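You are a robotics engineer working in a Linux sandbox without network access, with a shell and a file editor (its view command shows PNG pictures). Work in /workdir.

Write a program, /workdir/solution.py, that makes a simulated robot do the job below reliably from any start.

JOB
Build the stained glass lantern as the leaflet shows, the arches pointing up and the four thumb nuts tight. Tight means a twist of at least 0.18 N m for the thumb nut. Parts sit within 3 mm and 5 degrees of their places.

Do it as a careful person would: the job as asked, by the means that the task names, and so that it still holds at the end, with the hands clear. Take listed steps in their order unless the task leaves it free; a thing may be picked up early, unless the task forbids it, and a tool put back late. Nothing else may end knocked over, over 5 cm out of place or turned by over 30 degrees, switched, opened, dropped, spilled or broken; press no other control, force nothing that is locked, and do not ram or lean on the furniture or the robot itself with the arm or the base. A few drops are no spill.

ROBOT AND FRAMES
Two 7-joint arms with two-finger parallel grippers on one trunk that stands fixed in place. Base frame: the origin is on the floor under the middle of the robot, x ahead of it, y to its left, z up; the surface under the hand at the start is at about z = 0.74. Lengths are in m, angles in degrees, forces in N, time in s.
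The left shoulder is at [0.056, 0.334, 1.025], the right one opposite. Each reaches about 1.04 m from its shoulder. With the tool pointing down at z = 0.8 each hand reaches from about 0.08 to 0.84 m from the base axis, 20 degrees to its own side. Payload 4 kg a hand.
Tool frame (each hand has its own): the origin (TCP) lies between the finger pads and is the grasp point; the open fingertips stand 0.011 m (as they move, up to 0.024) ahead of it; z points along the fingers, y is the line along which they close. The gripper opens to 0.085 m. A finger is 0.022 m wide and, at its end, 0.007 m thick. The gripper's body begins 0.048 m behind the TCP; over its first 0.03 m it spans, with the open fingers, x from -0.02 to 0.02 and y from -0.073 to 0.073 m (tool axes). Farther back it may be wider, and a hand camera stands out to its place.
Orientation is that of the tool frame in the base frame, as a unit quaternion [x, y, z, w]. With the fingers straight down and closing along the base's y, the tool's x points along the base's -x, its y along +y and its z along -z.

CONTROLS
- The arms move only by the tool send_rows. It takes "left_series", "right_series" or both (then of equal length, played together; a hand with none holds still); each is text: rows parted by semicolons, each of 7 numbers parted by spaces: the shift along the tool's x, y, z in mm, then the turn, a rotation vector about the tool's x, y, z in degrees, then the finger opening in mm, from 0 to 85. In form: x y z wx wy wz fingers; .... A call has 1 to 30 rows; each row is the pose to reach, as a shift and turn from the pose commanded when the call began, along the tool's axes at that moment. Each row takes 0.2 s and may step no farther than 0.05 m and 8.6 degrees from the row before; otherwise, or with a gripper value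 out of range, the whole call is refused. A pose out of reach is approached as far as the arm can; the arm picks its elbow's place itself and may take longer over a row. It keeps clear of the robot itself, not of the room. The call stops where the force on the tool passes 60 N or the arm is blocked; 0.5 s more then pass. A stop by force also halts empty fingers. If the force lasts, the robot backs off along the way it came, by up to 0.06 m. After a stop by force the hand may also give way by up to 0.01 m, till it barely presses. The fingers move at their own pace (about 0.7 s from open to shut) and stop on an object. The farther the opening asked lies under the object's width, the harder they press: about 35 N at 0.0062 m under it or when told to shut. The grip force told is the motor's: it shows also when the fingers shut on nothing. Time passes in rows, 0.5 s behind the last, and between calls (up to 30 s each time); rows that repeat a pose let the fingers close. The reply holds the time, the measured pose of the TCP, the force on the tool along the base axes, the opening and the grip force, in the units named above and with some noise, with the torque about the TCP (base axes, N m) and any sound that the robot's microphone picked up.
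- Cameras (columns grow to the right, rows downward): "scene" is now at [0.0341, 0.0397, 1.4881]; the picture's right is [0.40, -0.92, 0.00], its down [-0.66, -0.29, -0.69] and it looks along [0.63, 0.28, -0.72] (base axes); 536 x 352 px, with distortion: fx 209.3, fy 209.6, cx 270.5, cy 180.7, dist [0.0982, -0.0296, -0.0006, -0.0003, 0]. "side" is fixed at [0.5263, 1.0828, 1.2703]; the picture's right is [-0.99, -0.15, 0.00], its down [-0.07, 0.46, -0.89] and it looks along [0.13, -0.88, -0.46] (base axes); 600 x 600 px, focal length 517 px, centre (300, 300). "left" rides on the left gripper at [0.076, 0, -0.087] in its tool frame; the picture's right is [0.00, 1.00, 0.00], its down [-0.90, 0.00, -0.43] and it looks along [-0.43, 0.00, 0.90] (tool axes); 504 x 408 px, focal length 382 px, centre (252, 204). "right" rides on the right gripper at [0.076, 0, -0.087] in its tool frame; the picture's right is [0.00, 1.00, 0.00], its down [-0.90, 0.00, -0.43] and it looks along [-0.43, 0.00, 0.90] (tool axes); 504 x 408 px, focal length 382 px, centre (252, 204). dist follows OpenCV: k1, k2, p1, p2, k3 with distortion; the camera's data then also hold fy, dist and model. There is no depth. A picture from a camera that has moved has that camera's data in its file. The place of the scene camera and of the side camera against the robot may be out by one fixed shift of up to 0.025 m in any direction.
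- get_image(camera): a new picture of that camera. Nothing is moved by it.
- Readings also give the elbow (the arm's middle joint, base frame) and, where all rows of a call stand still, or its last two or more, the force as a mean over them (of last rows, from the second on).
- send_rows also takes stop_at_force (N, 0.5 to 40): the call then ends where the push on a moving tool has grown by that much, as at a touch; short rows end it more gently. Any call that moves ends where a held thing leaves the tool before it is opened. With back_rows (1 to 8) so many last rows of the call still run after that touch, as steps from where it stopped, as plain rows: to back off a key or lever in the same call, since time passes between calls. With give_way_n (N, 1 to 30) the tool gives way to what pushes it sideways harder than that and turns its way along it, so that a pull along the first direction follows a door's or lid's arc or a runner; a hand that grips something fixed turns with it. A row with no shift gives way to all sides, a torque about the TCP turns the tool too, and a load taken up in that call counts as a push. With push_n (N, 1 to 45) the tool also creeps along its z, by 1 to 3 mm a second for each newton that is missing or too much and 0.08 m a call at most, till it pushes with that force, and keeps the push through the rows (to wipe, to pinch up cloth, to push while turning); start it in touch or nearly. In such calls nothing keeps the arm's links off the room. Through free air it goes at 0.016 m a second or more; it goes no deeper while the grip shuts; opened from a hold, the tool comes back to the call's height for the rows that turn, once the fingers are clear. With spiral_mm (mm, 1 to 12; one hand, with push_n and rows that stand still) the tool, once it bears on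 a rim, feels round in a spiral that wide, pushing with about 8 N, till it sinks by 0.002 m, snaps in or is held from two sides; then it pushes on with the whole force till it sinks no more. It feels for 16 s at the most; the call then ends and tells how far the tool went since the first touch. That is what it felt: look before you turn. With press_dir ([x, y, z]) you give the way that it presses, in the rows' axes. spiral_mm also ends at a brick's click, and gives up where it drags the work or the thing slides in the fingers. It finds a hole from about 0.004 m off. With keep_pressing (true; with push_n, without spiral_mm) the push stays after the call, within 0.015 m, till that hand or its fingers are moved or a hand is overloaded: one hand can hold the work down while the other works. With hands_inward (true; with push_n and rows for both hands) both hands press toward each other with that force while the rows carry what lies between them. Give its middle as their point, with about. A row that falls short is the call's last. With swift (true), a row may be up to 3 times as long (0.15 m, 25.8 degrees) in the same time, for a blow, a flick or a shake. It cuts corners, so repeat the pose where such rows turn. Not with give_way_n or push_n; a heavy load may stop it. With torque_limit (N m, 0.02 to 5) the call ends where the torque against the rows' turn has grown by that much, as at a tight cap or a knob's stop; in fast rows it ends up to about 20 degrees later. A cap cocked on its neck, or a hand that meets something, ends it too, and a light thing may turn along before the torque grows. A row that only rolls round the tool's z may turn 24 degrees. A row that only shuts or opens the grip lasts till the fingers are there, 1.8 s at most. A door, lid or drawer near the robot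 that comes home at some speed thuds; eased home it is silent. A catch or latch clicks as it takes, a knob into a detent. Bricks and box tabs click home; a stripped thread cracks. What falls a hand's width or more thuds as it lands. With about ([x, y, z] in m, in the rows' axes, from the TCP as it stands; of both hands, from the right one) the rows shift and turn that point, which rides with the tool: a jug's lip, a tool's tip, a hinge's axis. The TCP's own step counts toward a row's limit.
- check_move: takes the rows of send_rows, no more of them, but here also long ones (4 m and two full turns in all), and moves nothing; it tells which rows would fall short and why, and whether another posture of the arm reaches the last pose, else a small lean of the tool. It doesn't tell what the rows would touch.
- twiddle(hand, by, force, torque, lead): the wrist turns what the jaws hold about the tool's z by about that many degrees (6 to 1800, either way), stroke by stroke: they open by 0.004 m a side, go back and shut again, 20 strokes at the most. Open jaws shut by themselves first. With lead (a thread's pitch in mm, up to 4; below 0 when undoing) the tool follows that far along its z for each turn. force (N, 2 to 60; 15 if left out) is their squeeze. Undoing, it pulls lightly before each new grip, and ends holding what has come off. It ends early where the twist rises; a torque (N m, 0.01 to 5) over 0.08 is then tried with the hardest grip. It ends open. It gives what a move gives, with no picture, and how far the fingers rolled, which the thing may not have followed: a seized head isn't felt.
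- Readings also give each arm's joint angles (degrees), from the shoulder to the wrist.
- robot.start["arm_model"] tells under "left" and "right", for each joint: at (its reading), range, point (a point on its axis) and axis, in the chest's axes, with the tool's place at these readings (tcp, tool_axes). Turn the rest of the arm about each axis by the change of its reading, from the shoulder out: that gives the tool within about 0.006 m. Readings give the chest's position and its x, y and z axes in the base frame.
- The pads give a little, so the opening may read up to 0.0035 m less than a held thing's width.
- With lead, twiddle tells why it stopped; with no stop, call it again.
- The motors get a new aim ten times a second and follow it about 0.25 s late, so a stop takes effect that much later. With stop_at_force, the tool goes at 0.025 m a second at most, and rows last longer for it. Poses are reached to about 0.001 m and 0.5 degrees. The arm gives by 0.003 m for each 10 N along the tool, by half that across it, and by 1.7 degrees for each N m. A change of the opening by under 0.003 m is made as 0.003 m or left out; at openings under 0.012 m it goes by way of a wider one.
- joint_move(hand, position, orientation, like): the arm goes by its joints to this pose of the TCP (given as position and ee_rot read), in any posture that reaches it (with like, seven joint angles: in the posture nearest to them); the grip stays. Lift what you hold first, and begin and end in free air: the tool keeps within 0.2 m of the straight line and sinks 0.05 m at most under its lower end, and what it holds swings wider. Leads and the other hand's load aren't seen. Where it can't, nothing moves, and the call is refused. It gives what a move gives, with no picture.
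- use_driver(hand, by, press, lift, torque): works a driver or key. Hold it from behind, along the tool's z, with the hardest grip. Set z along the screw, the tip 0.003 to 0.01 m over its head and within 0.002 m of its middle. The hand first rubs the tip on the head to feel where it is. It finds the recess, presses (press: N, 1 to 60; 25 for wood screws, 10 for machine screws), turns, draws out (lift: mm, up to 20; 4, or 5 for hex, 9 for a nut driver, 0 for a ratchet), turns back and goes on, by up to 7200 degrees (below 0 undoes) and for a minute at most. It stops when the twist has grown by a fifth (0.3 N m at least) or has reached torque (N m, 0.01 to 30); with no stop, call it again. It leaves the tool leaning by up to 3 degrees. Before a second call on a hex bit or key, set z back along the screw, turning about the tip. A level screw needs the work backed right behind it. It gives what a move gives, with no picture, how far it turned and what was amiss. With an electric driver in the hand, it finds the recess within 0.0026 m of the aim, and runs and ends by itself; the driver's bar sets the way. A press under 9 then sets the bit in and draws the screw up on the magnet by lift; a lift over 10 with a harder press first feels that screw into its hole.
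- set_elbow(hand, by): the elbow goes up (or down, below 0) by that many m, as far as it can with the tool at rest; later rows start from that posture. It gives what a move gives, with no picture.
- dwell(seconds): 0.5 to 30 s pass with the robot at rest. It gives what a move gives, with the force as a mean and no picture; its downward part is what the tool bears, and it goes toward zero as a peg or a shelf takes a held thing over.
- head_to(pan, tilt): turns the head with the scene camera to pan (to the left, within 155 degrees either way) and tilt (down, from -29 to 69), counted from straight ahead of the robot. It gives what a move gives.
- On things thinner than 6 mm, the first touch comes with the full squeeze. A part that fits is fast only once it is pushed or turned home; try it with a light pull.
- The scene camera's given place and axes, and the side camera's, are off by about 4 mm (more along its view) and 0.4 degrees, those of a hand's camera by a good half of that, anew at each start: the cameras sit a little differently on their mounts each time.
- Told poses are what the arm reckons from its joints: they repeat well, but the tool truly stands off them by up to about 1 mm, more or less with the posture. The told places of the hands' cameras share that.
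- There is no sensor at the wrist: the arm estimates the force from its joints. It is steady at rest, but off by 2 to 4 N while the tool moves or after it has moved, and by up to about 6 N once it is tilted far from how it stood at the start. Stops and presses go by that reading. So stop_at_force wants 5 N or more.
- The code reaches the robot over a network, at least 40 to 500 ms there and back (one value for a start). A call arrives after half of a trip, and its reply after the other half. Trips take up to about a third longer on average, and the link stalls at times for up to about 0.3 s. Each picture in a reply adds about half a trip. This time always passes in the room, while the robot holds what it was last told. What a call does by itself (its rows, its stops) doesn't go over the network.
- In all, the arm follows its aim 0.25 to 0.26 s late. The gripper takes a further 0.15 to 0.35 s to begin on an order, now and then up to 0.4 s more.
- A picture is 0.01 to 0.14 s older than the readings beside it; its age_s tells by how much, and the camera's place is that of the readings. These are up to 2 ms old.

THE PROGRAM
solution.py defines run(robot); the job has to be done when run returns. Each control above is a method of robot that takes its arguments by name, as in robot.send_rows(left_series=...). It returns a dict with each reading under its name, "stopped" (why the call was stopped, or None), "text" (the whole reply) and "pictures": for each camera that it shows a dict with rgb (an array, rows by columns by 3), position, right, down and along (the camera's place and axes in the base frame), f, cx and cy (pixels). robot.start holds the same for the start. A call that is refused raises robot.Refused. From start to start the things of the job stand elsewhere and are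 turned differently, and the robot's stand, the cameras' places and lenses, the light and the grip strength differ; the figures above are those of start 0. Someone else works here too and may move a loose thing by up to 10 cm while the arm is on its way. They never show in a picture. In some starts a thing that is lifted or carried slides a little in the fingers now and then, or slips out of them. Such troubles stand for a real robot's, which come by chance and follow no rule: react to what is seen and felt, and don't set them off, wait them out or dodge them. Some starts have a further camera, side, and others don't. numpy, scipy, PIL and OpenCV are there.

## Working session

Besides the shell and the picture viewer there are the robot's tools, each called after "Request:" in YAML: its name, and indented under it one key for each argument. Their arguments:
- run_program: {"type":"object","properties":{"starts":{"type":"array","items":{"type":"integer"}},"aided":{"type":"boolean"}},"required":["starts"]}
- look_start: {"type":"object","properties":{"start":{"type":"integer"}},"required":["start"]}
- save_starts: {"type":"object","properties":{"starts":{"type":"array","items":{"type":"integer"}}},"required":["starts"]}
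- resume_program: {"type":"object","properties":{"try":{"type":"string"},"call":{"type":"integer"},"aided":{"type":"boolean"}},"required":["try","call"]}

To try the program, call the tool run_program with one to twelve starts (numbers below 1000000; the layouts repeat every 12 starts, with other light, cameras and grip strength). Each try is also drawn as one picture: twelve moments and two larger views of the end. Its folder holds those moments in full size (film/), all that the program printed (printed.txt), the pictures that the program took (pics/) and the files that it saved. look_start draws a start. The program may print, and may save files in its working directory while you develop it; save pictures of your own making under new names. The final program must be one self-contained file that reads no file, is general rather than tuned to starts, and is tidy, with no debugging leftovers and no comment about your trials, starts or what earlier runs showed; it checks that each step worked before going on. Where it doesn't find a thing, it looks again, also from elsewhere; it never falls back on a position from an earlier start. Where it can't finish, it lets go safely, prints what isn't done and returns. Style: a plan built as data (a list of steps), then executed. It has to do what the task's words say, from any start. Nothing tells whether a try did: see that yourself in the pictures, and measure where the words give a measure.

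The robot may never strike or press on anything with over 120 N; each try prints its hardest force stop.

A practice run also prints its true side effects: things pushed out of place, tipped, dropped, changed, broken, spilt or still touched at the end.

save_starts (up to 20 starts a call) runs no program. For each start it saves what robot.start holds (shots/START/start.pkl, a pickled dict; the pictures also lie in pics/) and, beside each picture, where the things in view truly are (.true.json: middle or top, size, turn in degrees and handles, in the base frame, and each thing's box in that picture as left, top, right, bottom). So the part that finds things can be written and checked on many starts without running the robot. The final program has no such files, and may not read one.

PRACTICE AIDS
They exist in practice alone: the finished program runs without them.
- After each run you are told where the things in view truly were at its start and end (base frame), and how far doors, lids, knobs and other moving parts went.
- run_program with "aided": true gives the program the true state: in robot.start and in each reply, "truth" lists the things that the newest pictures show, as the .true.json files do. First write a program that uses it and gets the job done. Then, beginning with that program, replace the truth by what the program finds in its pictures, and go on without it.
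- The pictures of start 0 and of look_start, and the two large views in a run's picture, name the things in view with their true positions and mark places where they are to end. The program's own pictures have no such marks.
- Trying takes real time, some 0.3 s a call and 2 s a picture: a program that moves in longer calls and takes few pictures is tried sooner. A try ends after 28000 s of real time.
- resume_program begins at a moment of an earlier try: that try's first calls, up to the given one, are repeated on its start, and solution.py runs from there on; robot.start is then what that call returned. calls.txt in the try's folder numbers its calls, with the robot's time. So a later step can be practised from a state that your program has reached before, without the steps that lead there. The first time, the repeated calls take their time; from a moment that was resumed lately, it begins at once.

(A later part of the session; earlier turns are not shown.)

View /workdir/v/m.png

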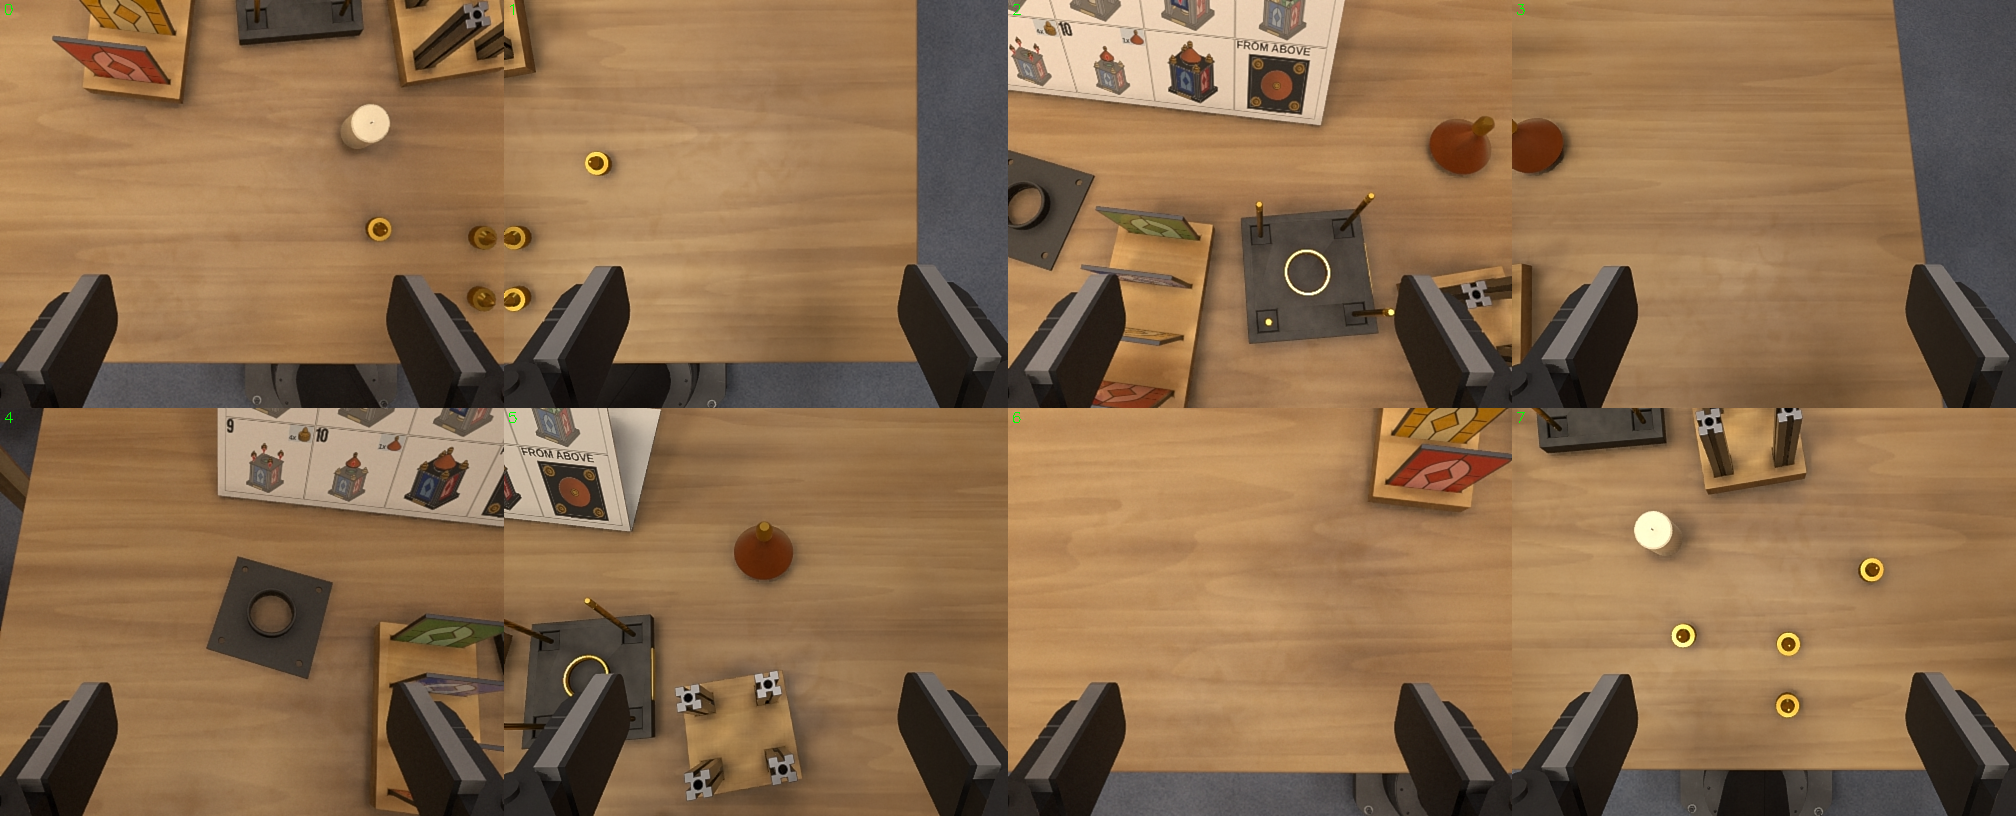

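```bash
cd /workdir; ls -la . src dev; cat src/a_head.py src/d_arm.py
```

```text
.:
total 56
drwxr-xr-x  9 agent agent 4096 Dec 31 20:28 .
drwxr-xr-x 22 root  root  4096 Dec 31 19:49 ..
drwxr-xr-x  2 agent agent 4096 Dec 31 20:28 dev
drwxr-xr-x  2 agent agent 4096 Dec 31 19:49 pics
drwxr-xr-x 31 agent agent 4096 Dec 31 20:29 runs
drwxr-xr-x 14 agent agent 4096 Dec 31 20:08 shots
-rw-r--r--  1 agent agent 9039 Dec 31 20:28 solution.py
drwxr-xr-x  2 agent agent 4096 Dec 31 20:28 src
drwxr-xr-x  3 agent agent 4096 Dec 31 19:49 start0
-rw-r--r--  1 agent agent  758 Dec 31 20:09 tr.py
drwxr-xr-x  2 agent agent 4096 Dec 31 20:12 v

dev:
total 44
drwxr-xr-x 2 agent agent 4096 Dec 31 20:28 .
drwxr-xr-x 9 agent agent 4096 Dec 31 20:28 ..
-rw-r--r-- 1 agent agent  429 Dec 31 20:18 g1.py
-rw-r--r-- 1 agent agent 2085 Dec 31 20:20 g2.py
-rw-r--r-- 1 agent agent 7700 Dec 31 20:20 geo.py
-rw-r--r-- 1 agent agent 1075 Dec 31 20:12 mont.py
-rw-r--r-- 1 agent agent  983 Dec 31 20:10 mot0.py
-rw-r--r-- 1 agent agent 2640 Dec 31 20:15 mot1.py
-rw-r--r-- 1 agent agent  854 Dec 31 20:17 sh.py
-rw-r--r-- 1 agent agent  721 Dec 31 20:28 t_survey.py

src:
total 20
drwxr-xr-x 2 agent agent 4096 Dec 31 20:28 .
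drwxr-xr-x 9 agent agent 4096 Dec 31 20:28 ..
-rw-r--r-- 1 agent agent 2171 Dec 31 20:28 a_head.py
-rw-r--r-- 1 agent agent 6147 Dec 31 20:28 d_arm.py
"""Build the stained glass lantern with two arms, guided by the hand cameras.

Lengths are in mm and angles in degrees. A pose is a 4 x 4 matrix in the base frame of the robot.
Every part has its origin in the middle of its underside, with z up.
"""
import heapq
import itertools
from dataclasses import dataclass, field

import cv2
import numpy as np
from scipy.spatial.transform import Rotation


class Trouble(Exception):
    """A step did not work out; it may be tried again."""


# ---------------------------------------------------------------- poses

UP = np.array([0.0, 0.0, 1.0])
DOWNWARD = np.diag([-1.0, 1.0, -1.0, 1.0])


def shift(x=0.0, y=0.0, z=0.0):
    pose = np.eye(4)
    pose[:3, 3] = x, y, z
    return pose


def turn(x=0.0, y=0.0, z=0.0):
    """The turn by a rotation vector."""
    pose = np.eye(4)
    pose[:3, :3] = Rotation.from_rotvec([x, y, z], degrees=True).as_matrix()
    return pose


def placed(x, y, z, yaw=0.0):
    return shift(x, y, z) @ turn(z=yaw)


def inverse(pose):
    return np.linalg.inv(pose)


def moved(pose, points):
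    return np.asarray(points, float) @ pose[:3, :3].T + pose[:3, 3]


def turn_of(pose):
    return Rotation.from_matrix(pose[:3, :3]).as_rotvec(degrees=True)


def turned_about(pose, pivot, rotation):
    return shift(*pivot) @ turn(*rotation) @ shift(*-np.asarray(pivot)) @ pose


def heading(vector):
    return np.degrees(np.arctan2(vector[1], vector[0]))


def wrapped(angle, period=360.0):
    return (angle + period / 2) % period - period / 2


def norm(vector):
    return float(np.linalg.norm(vector))


def swing_and_yaw(pose):
    """Splits a pose into the lean of its z axis from upright (a rotation vector) and a yaw."""
    axis = np.cross(UP, pose[:3, 2])
    swing = axis / max(norm(axis), 1e-9) * np.degrees(np.arctan2(norm(axis), pose[2, 2]))
    return swing, heading((turn(*-swing) @ pose)[:3, 0])


def lean_of(pose):
    return float(np.degrees(np.arccos(np.clip(pose[2, 2], -1, 1))))


def tool_pose(place, yaw, tilt=0.0):
    """The hand points down, its camera looks toward yaw; tilt swings the fingertips that way."""
    return placed(*place, yaw) @ turn(y=-tilt) @ DOWNWARD


# ---------------------------------------------------------------- the arms

class Arm:
    """One arm with its gripper and hand camera."""

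    def __init__(self, rig, name):
        self.rig, self.name = rig, name
        start = rig.robot.start
        model = start["arm_model"][name]
        joints = np.array(model["point"]) * 1000
        self.shoulder = joints[1] @ np.array(start["chest axes"]) + np.array(start["chest position"]) * 1000
        self.span = norm(joints[3] - joints[1]) + norm(joints[5] - joints[3])
        self.hand_length = norm(np.array(model["tcp"]) * 1000 - joints[5])
        self.roll_sign = np.sign(np.dot(model["axis"][6], model["tool_axes"][2]))
        self.side = np.sign(self.shoulder[1])
        self.aim = self.pose
        self.opening = 85.0
        self.mount_error = np.eye(4)
        self.calibrated = False

    def reading(self, what):
        return np.array(self.rig.reading[f"{self.name}_{what}"], float)

    @property
    def pose(self):
        pose = shift(*self.reading("position") * 1000)
        pose[:3, :3] = Rotation.from_quat(self.reading("ee_rot")).as_matrix()
        return pose

    @property
    def gap(self):
        return float(self.reading("finger_gap")) * 1000

    @property
    def force(self):
        return self.reading("force")

    def wrist(self, pose):
        return pose[:3, 3] - self.hand_length * pose[:3, 2]

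    def spare_reach(self, pose):
        return self.span - norm(self.wrist(pose) - self.shoulder)

    def bearing(self, place):
        return heading(np.asarray(place)[:2] - self.shoulder[:2])

    def roll(self, pose):
        """About how far the last joint stands from the middle of its range in this pose."""
        return wrapped(swing_and_yaw(pose @ DOWNWARD)[1] - self.bearing(self.wrist(pose)) - 180)

    def within_reach(self, pose, spare=12.0):
        """The pose, leaned toward the shoulder as far as is needed to reach it."""
        axis = np.cross(pose[:3, 3] - self.shoulder, UP)
        for lean in np.arange(0, 60, 0.5):
            leaned = turned_about(pose, pose[:3, 3], axis / norm(axis) * lean)
            if self.spare_reach(leaned) >= spare:
                break
        return leaned

    def line(self, start, goal, step=45.0, swing_step=7.0, start_roll=None):
        """Poses along a straight line; the hand turns the way round that its last joint allows."""
        (swing0, yaw0), (swing1, _) = swing_and_yaw(start @ DOWNWARD), swing_and_yaw(goal @ DOWNWARD)
        roll0 = self.roll(start)
        if start_roll is not None:
            roll0 = start_roll + wrapped(roll0 - start_roll)
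        yaw_change = self.roll(goal) - roll0 + wrapped(self.bearing(self.wrist(goal)) - self.bearing(self.wrist(start)))
        way = goal[:3, 3] - start[:3, 3]
        count = int(np.ceil(max(norm(way) / step, (abs(yaw_change) + norm(swing1 - swing0)) / swing_step, 1)))
        return [shift(*start[:3, 3] + t * way) @ turn(*swing0 + t * (swing1 - swing0)) @ turn(z=yaw0 + t * yaw_change)
                @ DOWNWARD for t in np.arange(1, count + 1) / count]

    def route(self, goals, **pace):
        """Poses from the present aim through all the goals."""
        poses, last = [], self.aim
        roll = -self.roll_sign * self.reading("joint angles")[6]
        for goal in goals:
            poses += self.line(last, goal, start_roll=roll, **pace)
            last, roll = goal, None
        return poses

    def move(self, *goals, step=45.0, rest=0, **options):
        """Moves straight through the goals. Tells why it stopped early, or None."""
        poses = self.route(goals, step=step)
        return self.rig.play({self: poses + poses[-1:] * rest}, **options)

    def set_opening(self, opening):
        self.opening = opening
        self.rig.play({self: [self.aim]}, free=False)

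    def look(self):
        picture = self.rig.robot.get_image(camera=self.name)["pictures"][self.name]
        return View(picture, self)


class Rig:
    """The robot: its two arms and their latest readings."""

    def __init__(self, robot):
        self.robot, self.reading = robot, robot.start
        self.arms = [Arm(self, "left"), Arm(self, "right")]

    def other(self, arm):
        return self.arms[1 - self.arms.index(arm)]

    def call(self, control, **arguments):
        try:
            self.reading = getattr(self.robot, control)(**arguments)
        except self.robot.Refused as refusal:
            raise Trouble(f"the robot refused a move: {refusal}") from refusal
        return self.reading["stopped"]

    def play(self, routes, free=True, **options):
        """Plays a list of poses for one arm or each. Free moves end in free air, where a reading tells the aim."""
        count = max(len(poses) for poses in routes.values())
        routes = {arm: poses + poses[-1:] * (count - len(poses)) for arm, poses in routes.items()}
        for first in range(0, count, 30):
            series = {f"{arm.name}_series": self.rows(arm, poses[first:first + 30]) for arm, poses in routes.items()}
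            stopped = self.call("send_rows", **series, **options)
            for arm, poses in routes.items():
                arm.aim = arm.pose if stopped else poses[first:first + 30][-1]
            if stopped:
                return stopped
        if free:
            for arm in routes:
                error = inverse(arm.aim) @ arm.pose
                share = 0.35 if norm(error[:3, 3]) < 1.5 and norm(turn_of(error)) < 1.0 else 1.0
                arm.aim = arm.aim @ shift(*error[:3, 3] * share) @ turn(*turn_of(error) * share)
        return None

    @staticmethod
    def rows(arm, poses):
        steps = [inverse(arm.aim) @ pose for pose in poses]
        turns = [turn_of(step) for step in steps]
        for i in range(1, len(turns)):
            other_way = turns[i] * (1 - 360 / max(norm(turns[i]), 1e-9))
            if norm(other_way - turns[i - 1]) < norm(turns[i] - turns[i - 1]):
                turns[i] = other_way
        return ";".join(" ".join(f"{value:.3f}" for value in (*step[:3, 3], *rotation, arm.opening))
                        for step, rotation in zip(steps, turns))
```

```bash
cd /workdir; cat dev/geo.py; cat dev/sh.py dev/mont.py; cat tr.py
```

```text
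import numpy as np, cv2, sys
from scipy.spatial.transform import Rotation as Rot
from scipy.optimize import least_squares
sys.path.insert(0,'/workdir/dev')
from sh import load, mont
np.set_printoptions(precision=3,suppress=True,linewidth=170)
class View:
    def __init__(s,sh):
        p=sh['pic']; s.rgb=p['rgb']; s.img=cv2.GaussianBlur(p['rgb'].astype(np.float32),(0,0),0.5)
        s.A0=np.array([p['right'],p['down'],p['along']]); u,_,vt=np.linalg.svd(s.A0); s.A0=u@vt
        s.p0=np.array(p['position'])*1000; s.f=p['f']; s.c=np.array([p['cx'],p['cy']])-0.5; s.h=sh['h']
    def cam(s,c):
        return Rot.from_rotvec(np.radians(c[:3])).as_matrix()@s.A0, s.p0+s.A0.T@c[3:6], s.f*(1+(c[6]/100 if len(c)>6 else 0))
    def proj(s,P,c):
        A,p,f=s.cam(c); q=(P-p)@A.T
        return q[:,:2]/q[:,2:]*f+s.c
def seg(a,b,n):
    a=np.array(a,float);b=np.array(b,float);t=(np.arange(n)+.5)/n
    return np.hstack([a+(b-a)*t[:,None],np.tile((b-a)/np.linalg.norm(b-a),(n,1))])
def circ(x,y,z,r,n):
    t=np.arange(n)*2*np.pi/n; o=np.zeros(n)
    return np.c_[x+r*np.cos(t),y+r*np.sin(t),z+o,-np.sin(t),np.cos(t),o]
def poly(V,z,n):
    return np.vstack([seg([*V[i],z],[*V[(i+1)%len(V)],z],n) for i in range(len(V))])
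def sq(h,x=0,y=0,hy=None):
    hy=h if hy is None else hy
    return [(x-h,y-hy),(x+h,y-hy),(x+h,y+hy),(x-h,y+hy)]
def sil(x,y,z0,r0,z1,r1,eye,n):
    d=eye[:2]-[x,y]; D=np.hypot(*d); a=np.arctan2(d[1],d[0])
    re=r0+(r1-r0)*(eye[2]-z0)/(z1-z0); b=np.arccos(np.clip(re/D,-1,1))
    return np.vstack([seg([x+r0*np.cos(a+s*b),y+r0*np.sin(a+s*b),z0],[x+r1*np.cos(a+s*b),y+r1*np.sin(a+s*b),z1],n) for s in(1,-1)])
def box(x0,x1,y0,y1,z0,z1):
    return np.array([[-1,0,0,x0],[1,0,0,-x1],[0,-1,0,y0],[0,1,0,-y1],[0,0,-1,z0],[0,0,1,-z1]],float)
def frus(x,y,z0,r0,z1,r1,n=16):
    t=np.arange(n)*2*np.pi/n; k=(r1-r0)/(z1-z0); r=(r0-k*z0)*np.cos(np.pi/n)
    Pl=np.c_[np.cos(t),np.sin(t),-k+0*t,-(x*np.cos(t)+y*np.sin(t)+r)]/np.hypot(1,k)
    return np.vstack([Pl,[0,0,-1,z0],[0,0,1,-z1]])
def hidden(P,eye,solids,eps=0.25):
    out=np.zeros(len(P),bool)
    for S in solids:
        a=P@S[:,:3].T+S[:,3]+eps; b=S[:,:3]@eye+S[:,3]+eps
        with np.errstate(all='ignore'): t=a/(a-b)
        lo=np.where((a>0),np.where(b>0,2,t),0).max(1); hi=np.where((b>0)&(a<=0),t,1).min(1)
        out|=lo<hi
    return out
def search(v,uv,n,w):
    s=np.arange(-w-1,w+1.01,0.5); t=np.c_[-n[:,1],n[:,0]]; pr=0
    for k in(-1,0,1):
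        g=(uv+k*t)[:,None]+n[:,None]*s[None,:,None]
        pr=pr+cv2.remap(v.img,g[...,0].astype(np.float32),g[...,1].astype(np.float32),cv2.INTER_CUBIC)/3
    g=np.linalg.norm(pr[:,2:]-pr[:,:-2],axis=2); s=s[1:-1]
    pk=np.zeros_like(g,bool); pk[:,1:-1]=(g[:,1:-1]>=g[:,2:])&(g[:,1:-1]>=g[:,:-2])
    sc=np.where(pk,np.minimum(g,60)*np.exp(-0.5*(s/(0.7*w))**2),0); i=np.clip(sc.argmax(1),1,len(s)-2); r=np.arange(len(i))
    a,b,c=g[r,i-1],g[r,i],g[r,i+1]
    return s[i]+0.25*(a-c)/np.minimum(a-2*b+c,-1e-6), np.where(sc.max(1)>0,b,0)
FING=np.array([[0,408],[0,335],[50,295],[85,252],[128,252],[138,300],[95,408]])
def fingermask():
    m=np.zeros((408,504),np.uint8); cv2.fillPoly(m,[FING],1); m|=m[:,::-1]; m=cv2.dilate(m,np.ones((13,13)))
    m[:3]=m[-3:]=1;m[:,:3]=m[:,-3:]=1
    return m
FM=fingermask()
def fit(views,shape,par,free,cal,calfree,ws=(8,5,3,2,2),perview=False,draw=None,scale=2,calw=None):
    par=dict(par); cal=np.array(cal,float); pv=np.zeros((len(views),3))
    def place(par,v,cal,d):
        R=Rot.from_euler('z',par['yaw'],degrees=True).as_matrix(); o=np.array([par['x'],par['y'],par['z']])+d
        eye=(v.cam(cal)[1]-o)@R; E,S=shape(par,eye)
        return E[:,:3]@R.T+o,E[:,3:6]@R.T,E,S,eye
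    for w in ws:
        obs=[]
        for v,d in zip(views,pv):
            P,T,E,S,eye=place(par,v,cal,d); uv=v.proj(P,cal); t=v.proj(P+T*.1,cal)-uv; t/=np.linalg.norm(t,axis=1)[:,None]+1e-9; n=np.c_[-t[:,1],t[:,0]]
            ok=~hidden(E[:,:3],eye,S)&(FM[np.clip(uv[:,1],0,407).astype(int),np.clip(uv[:,0],0,503).astype(int)]==0)
            vis=ok.copy()
            o,g=search(v,uv,n,w); ok&=g>6
            obs.append((ok,uv+n*o[:,None],n,np.sqrt(np.minimum(g,40)/40),vis))
        def un(x):
            p=dict(par); p.update(zip(free,x)); c=cal.copy(); c[calfree]=x[len(free):len(free)+len(calfree)]
            return p,c,(x[len(free)+len(calfree):].reshape(-1,3) if perview else pv)
        def res(x):
            p,c,d=un(x); r=[]
            for v,(ok,q,n,wt,_),dd in zip(views,obs,d):
                e=(((v.proj(place(p,v,c,dd)[0],c)-q)*n).sum(1))[ok]; k=0.2*w; r.append(np.sign(e)*k*np.sqrt(np.log1p((e/k)**2))*wt[ok])
            r.append(c*np.array([1/.25]*3+[1/2.5]*3+[1/.5])[:len(c)]*1.0)
            if perview: r.append(d.ravel()*2)
            return np.concatenate(r)
        x0=np.r_[[par[k] for k in free],cal[calfree],pv.ravel() if perview else []]
        o=least_squares(res,x0,max_nfev=12)
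        par,cal,pv=un(o.x)
    print({k:round(float(par[k]),2) for k in free},'cal',cal,'med',np.median(abs(o.fun)).round(3),len(o.fun))
    if perview: print(pv.T)
    if draw is not None:
        ims=[]
        for i in draw:
            v=views[i]; im=cv2.resize(v.rgb[:,:,::-1],None,fx=scale,fy=scale,interpolation=cv2.INTER_CUBIC); uv=(v.proj(place(par,v,cal,pv[i])[0],cal)+.5)*scale-.5
            uv=uv[obs[i][4]]
            for u in uv: cv2.circle(im,(int(round(u[0])),int(round(u[1]))),1,(0,255,0),-1)
            lo=np.maximum(uv.min(0)-20,0).astype(int); hi=(uv.max(0)+20).astype(int)
            ims.append(im[lo[1]:hi[1],lo[0]:hi[0]])
        mont(ims,min(3,len(ims)),'/workdir/v/m.png')
    return par,cal
def base(p,eye):
    h,t,s=p['h'],p['t'],p['s']
    E=[poly(sq(h),t,24),poly(sq(h),0,24)]+[seg([x,y,0],[x,y,t],3) for x,y in sq(h)]
    S=[box(-h,h,-h,h,0,t)]
    for x,y in sq(s):
        E+=[sil(x,y,t+5,p['r'],p['H']-4,p['r'],eye,24),poly(sq(p['pk'],x,y),t,5),circ(x,y,p['H'],p['rt'],10)]
        S.append(frus(x,y,t,p['r'],p['H']-2,p['r']))
    E+=[circ(0,0,t+p['rh'],p['ro'],50),circ(0,0,t+p['rh'],p['ri'],50)]
    return np.vstack(E),S
def crown(p,eye):
    h,t,s=p['h'],p['t'],p['s']
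    E=[poly(sq(h),t,24),poly(sq(h),0,24)]
    S=[box(-h,h,-h,h,0,t),frus(0,0,t,p['ro'],p['H']-.3,p['ro'],32)]
    for x,y in sq(s): E+=[circ(x,y,t,p['r'],12)]
    E+=[circ(0,0,p['H'],p['ro'],50),circ(0,0,p['H'],p['ri'],50)]
    return np.vstack(E),S
def prof(h,g,d):
    V=[]
    for k in range(4):
        c,s=np.cos(k*np.pi/2),np.sin(k*np.pi/2)
        V+=[(c*x-s*y,s*x+c*y) for x,y in[(h,-h),(h,-g),(d,-g),(d,g),(h,g)]]
    return V
def posts(p,eye):
    E=[];S=[]
    for x,y in sq(p['s']):
        V=[(x+a,y+b) for a,b in prof(p['h'],p['g'],p['d'])]
        E+=[poly(V,p['H'],2),circ(x,y,p['H'],p['r'],16)]+[seg([a,b,25],[a,b,p['H']],10) for a,b in sq(p['h'],x,y)]
        S.append(box(x-p['h'],x+p['h'],y-p['h'],y+p['h'],0,p['H']-.2))
    E+=[poly(sq(p['w']),p['t'],20),poly(sq(p['w']),0,20)]; S.append(box(-p['w'],p['w'],-p['w'],p['w'],0,p['t']))
    return np.vstack(E),S
def panes(p,eye):
    E=[];S=[]
    for k in(-1.5,-.5,.5,1.5):
        y=k*p['s']
        E+=[poly(sq(p['w'],0,y,p['h']),p['H'],16)[np.r_[0:16,22,26,32:48,54,58]]]+[seg([a,b,25],[a,b,p['H']],10) for a,b in sq(p['w'],0,y,p['h'])]
        S.append(box(-p['w'],p['w'],y-p['h'],y+p['h'],0,p['H']))
    E+=[poly(sq(p['rw'],0,0,p['rl']),p['t'],20),poly(sq(p['rw'],0,0,p['rl']),0,20)]; S.append(box(-p['rw'],p['rw'],-p['rl'],p['rl'],0,p['t']))
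    return np.vstack(E),S
def lathe(pr,eye,n=24):
    E=[];S=[]
    for (z0,r0),(z1,r1) in zip(pr,pr[1:]):
        if z1>z0+1e-3: E.append(sil(0,0,z0,r0,z1,r1,eye,6)); S.append(frus(0,0,z0,r0,z1,r1,32))
    for z,r in pr:
        if r>1: E.append(circ(0,0,z,r,n))
    return np.vstack(E),S
import pickle,sys,cv2,glob,numpy as np
sys.path.insert(0,'/workdir/dev')
from mont import mont
def load(run):
    return pickle.load(open(glob.glob(f'/workdir/runs/{run}*/shots.pkl')[0],'rb'))
if __name__=='__main__':
    import argparse
    a=argparse.ArgumentParser();a.add_argument('run');a.add_argument('i',nargs='*',type=int);a.add_argument('-c',type=int,default=3);a.add_argument('-s',type=float,default=1);a.add_argument('--crop',type=int,nargs=4)
    a=a.parse_args();S=load(a.run);ims=[]
    for i in (a.i or range(len(S))):
        im=S[i]['pic']['rgb'][:,:,::-1].copy()
        if a.crop: im=im[a.crop[1]:a.crop[3],a.crop[0]:a.crop[2]].copy()
        im=cv2.resize(im,None,fx=a.s,fy=a.s,interpolation=cv2.INTER_CUBIC)
        cv2.putText(im,'%d %s'%(i,S[i]['tag']),(3,14),0,0.5,(0,255,0),1);ims.append(im)
    mont(ims,a.c,'/workdir/v/m.png')
import cv2,numpy as np,sys
def mont(files,cols,out,rot=False,scale=1.0,label=True):
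    ims=[]
    for f in files:
        im=cv2.imread(f) if isinstance(f,str) else f
        if rot: im=im[::-1,::-1].copy()
        if scale!=1: im=cv2.resize(im,None,fx=scale,fy=scale,interpolation=cv2.INTER_CUBIC if scale>1 else cv2.INTER_AREA)
        if label and isinstance(f,str): cv2.putText(im,f.split('/')[-1][:-4],(3,14),0,0.5,(0,255,0),1)
        ims.append(im)
    H=max(i.shape[0] for i in ims);W=max(i.shape[1] for i in ims)
    ims=[cv2.copyMakeBorder(i,0,H-i.shape[0],0,W-i.shape[1],0) for i in ims]
    while len(ims)%cols: ims.append(np.zeros_like(ims[0]))
    cv2.imwrite(out,np.vstack([np.hstack(ims[r:r+cols]) for r in range(0,len(ims),cols)]))
if __name__=='__main__':
    import argparse
    a=argparse.ArgumentParser();a.add_argument('f',nargs='+');a.add_argument('-c',type=int,default=3);a.add_argument('-o',default='/workdir/v/m.png');a.add_argument('-r',action='store_true');a.add_argument('-s',type=float,default=1)
    a=a.parse_args();mont(a.f,a.c,a.o,a.r,a.s)
import json,glob,pickle,sys
def truth(s):
    T=[]
    for f in sorted(glob.glob(f'/workdir/shots/{s}/pics/*.true.json')):
        for t in json.load(open(f))['things']:
            if not any(u['name']==t['name'] and u['centre']==t['centre'] for u in T): T.append(t)
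    return T
if __name__=='__main__':
  for s in sys.argv[1:]:
    d=pickle.load(open(f'shots/{s}/start.pkl','rb'))
    print('--',s,d['left_position'],d['left_ee_rot'],d['right_position'],d['right_ee_rot'],d['chest position'],d['head pan, tilt'])
    for t in sorted(truth(s),key=lambda t:t['name']):
        print('  ',t['name'],t['centre'],t['size'],t['yaw'],t['tilt'],t['foot_top_z'],{k:v for k,v in t.items() if k not in('name','centre','size','yaw','tilt','foot_top_z','box')} or '')
```

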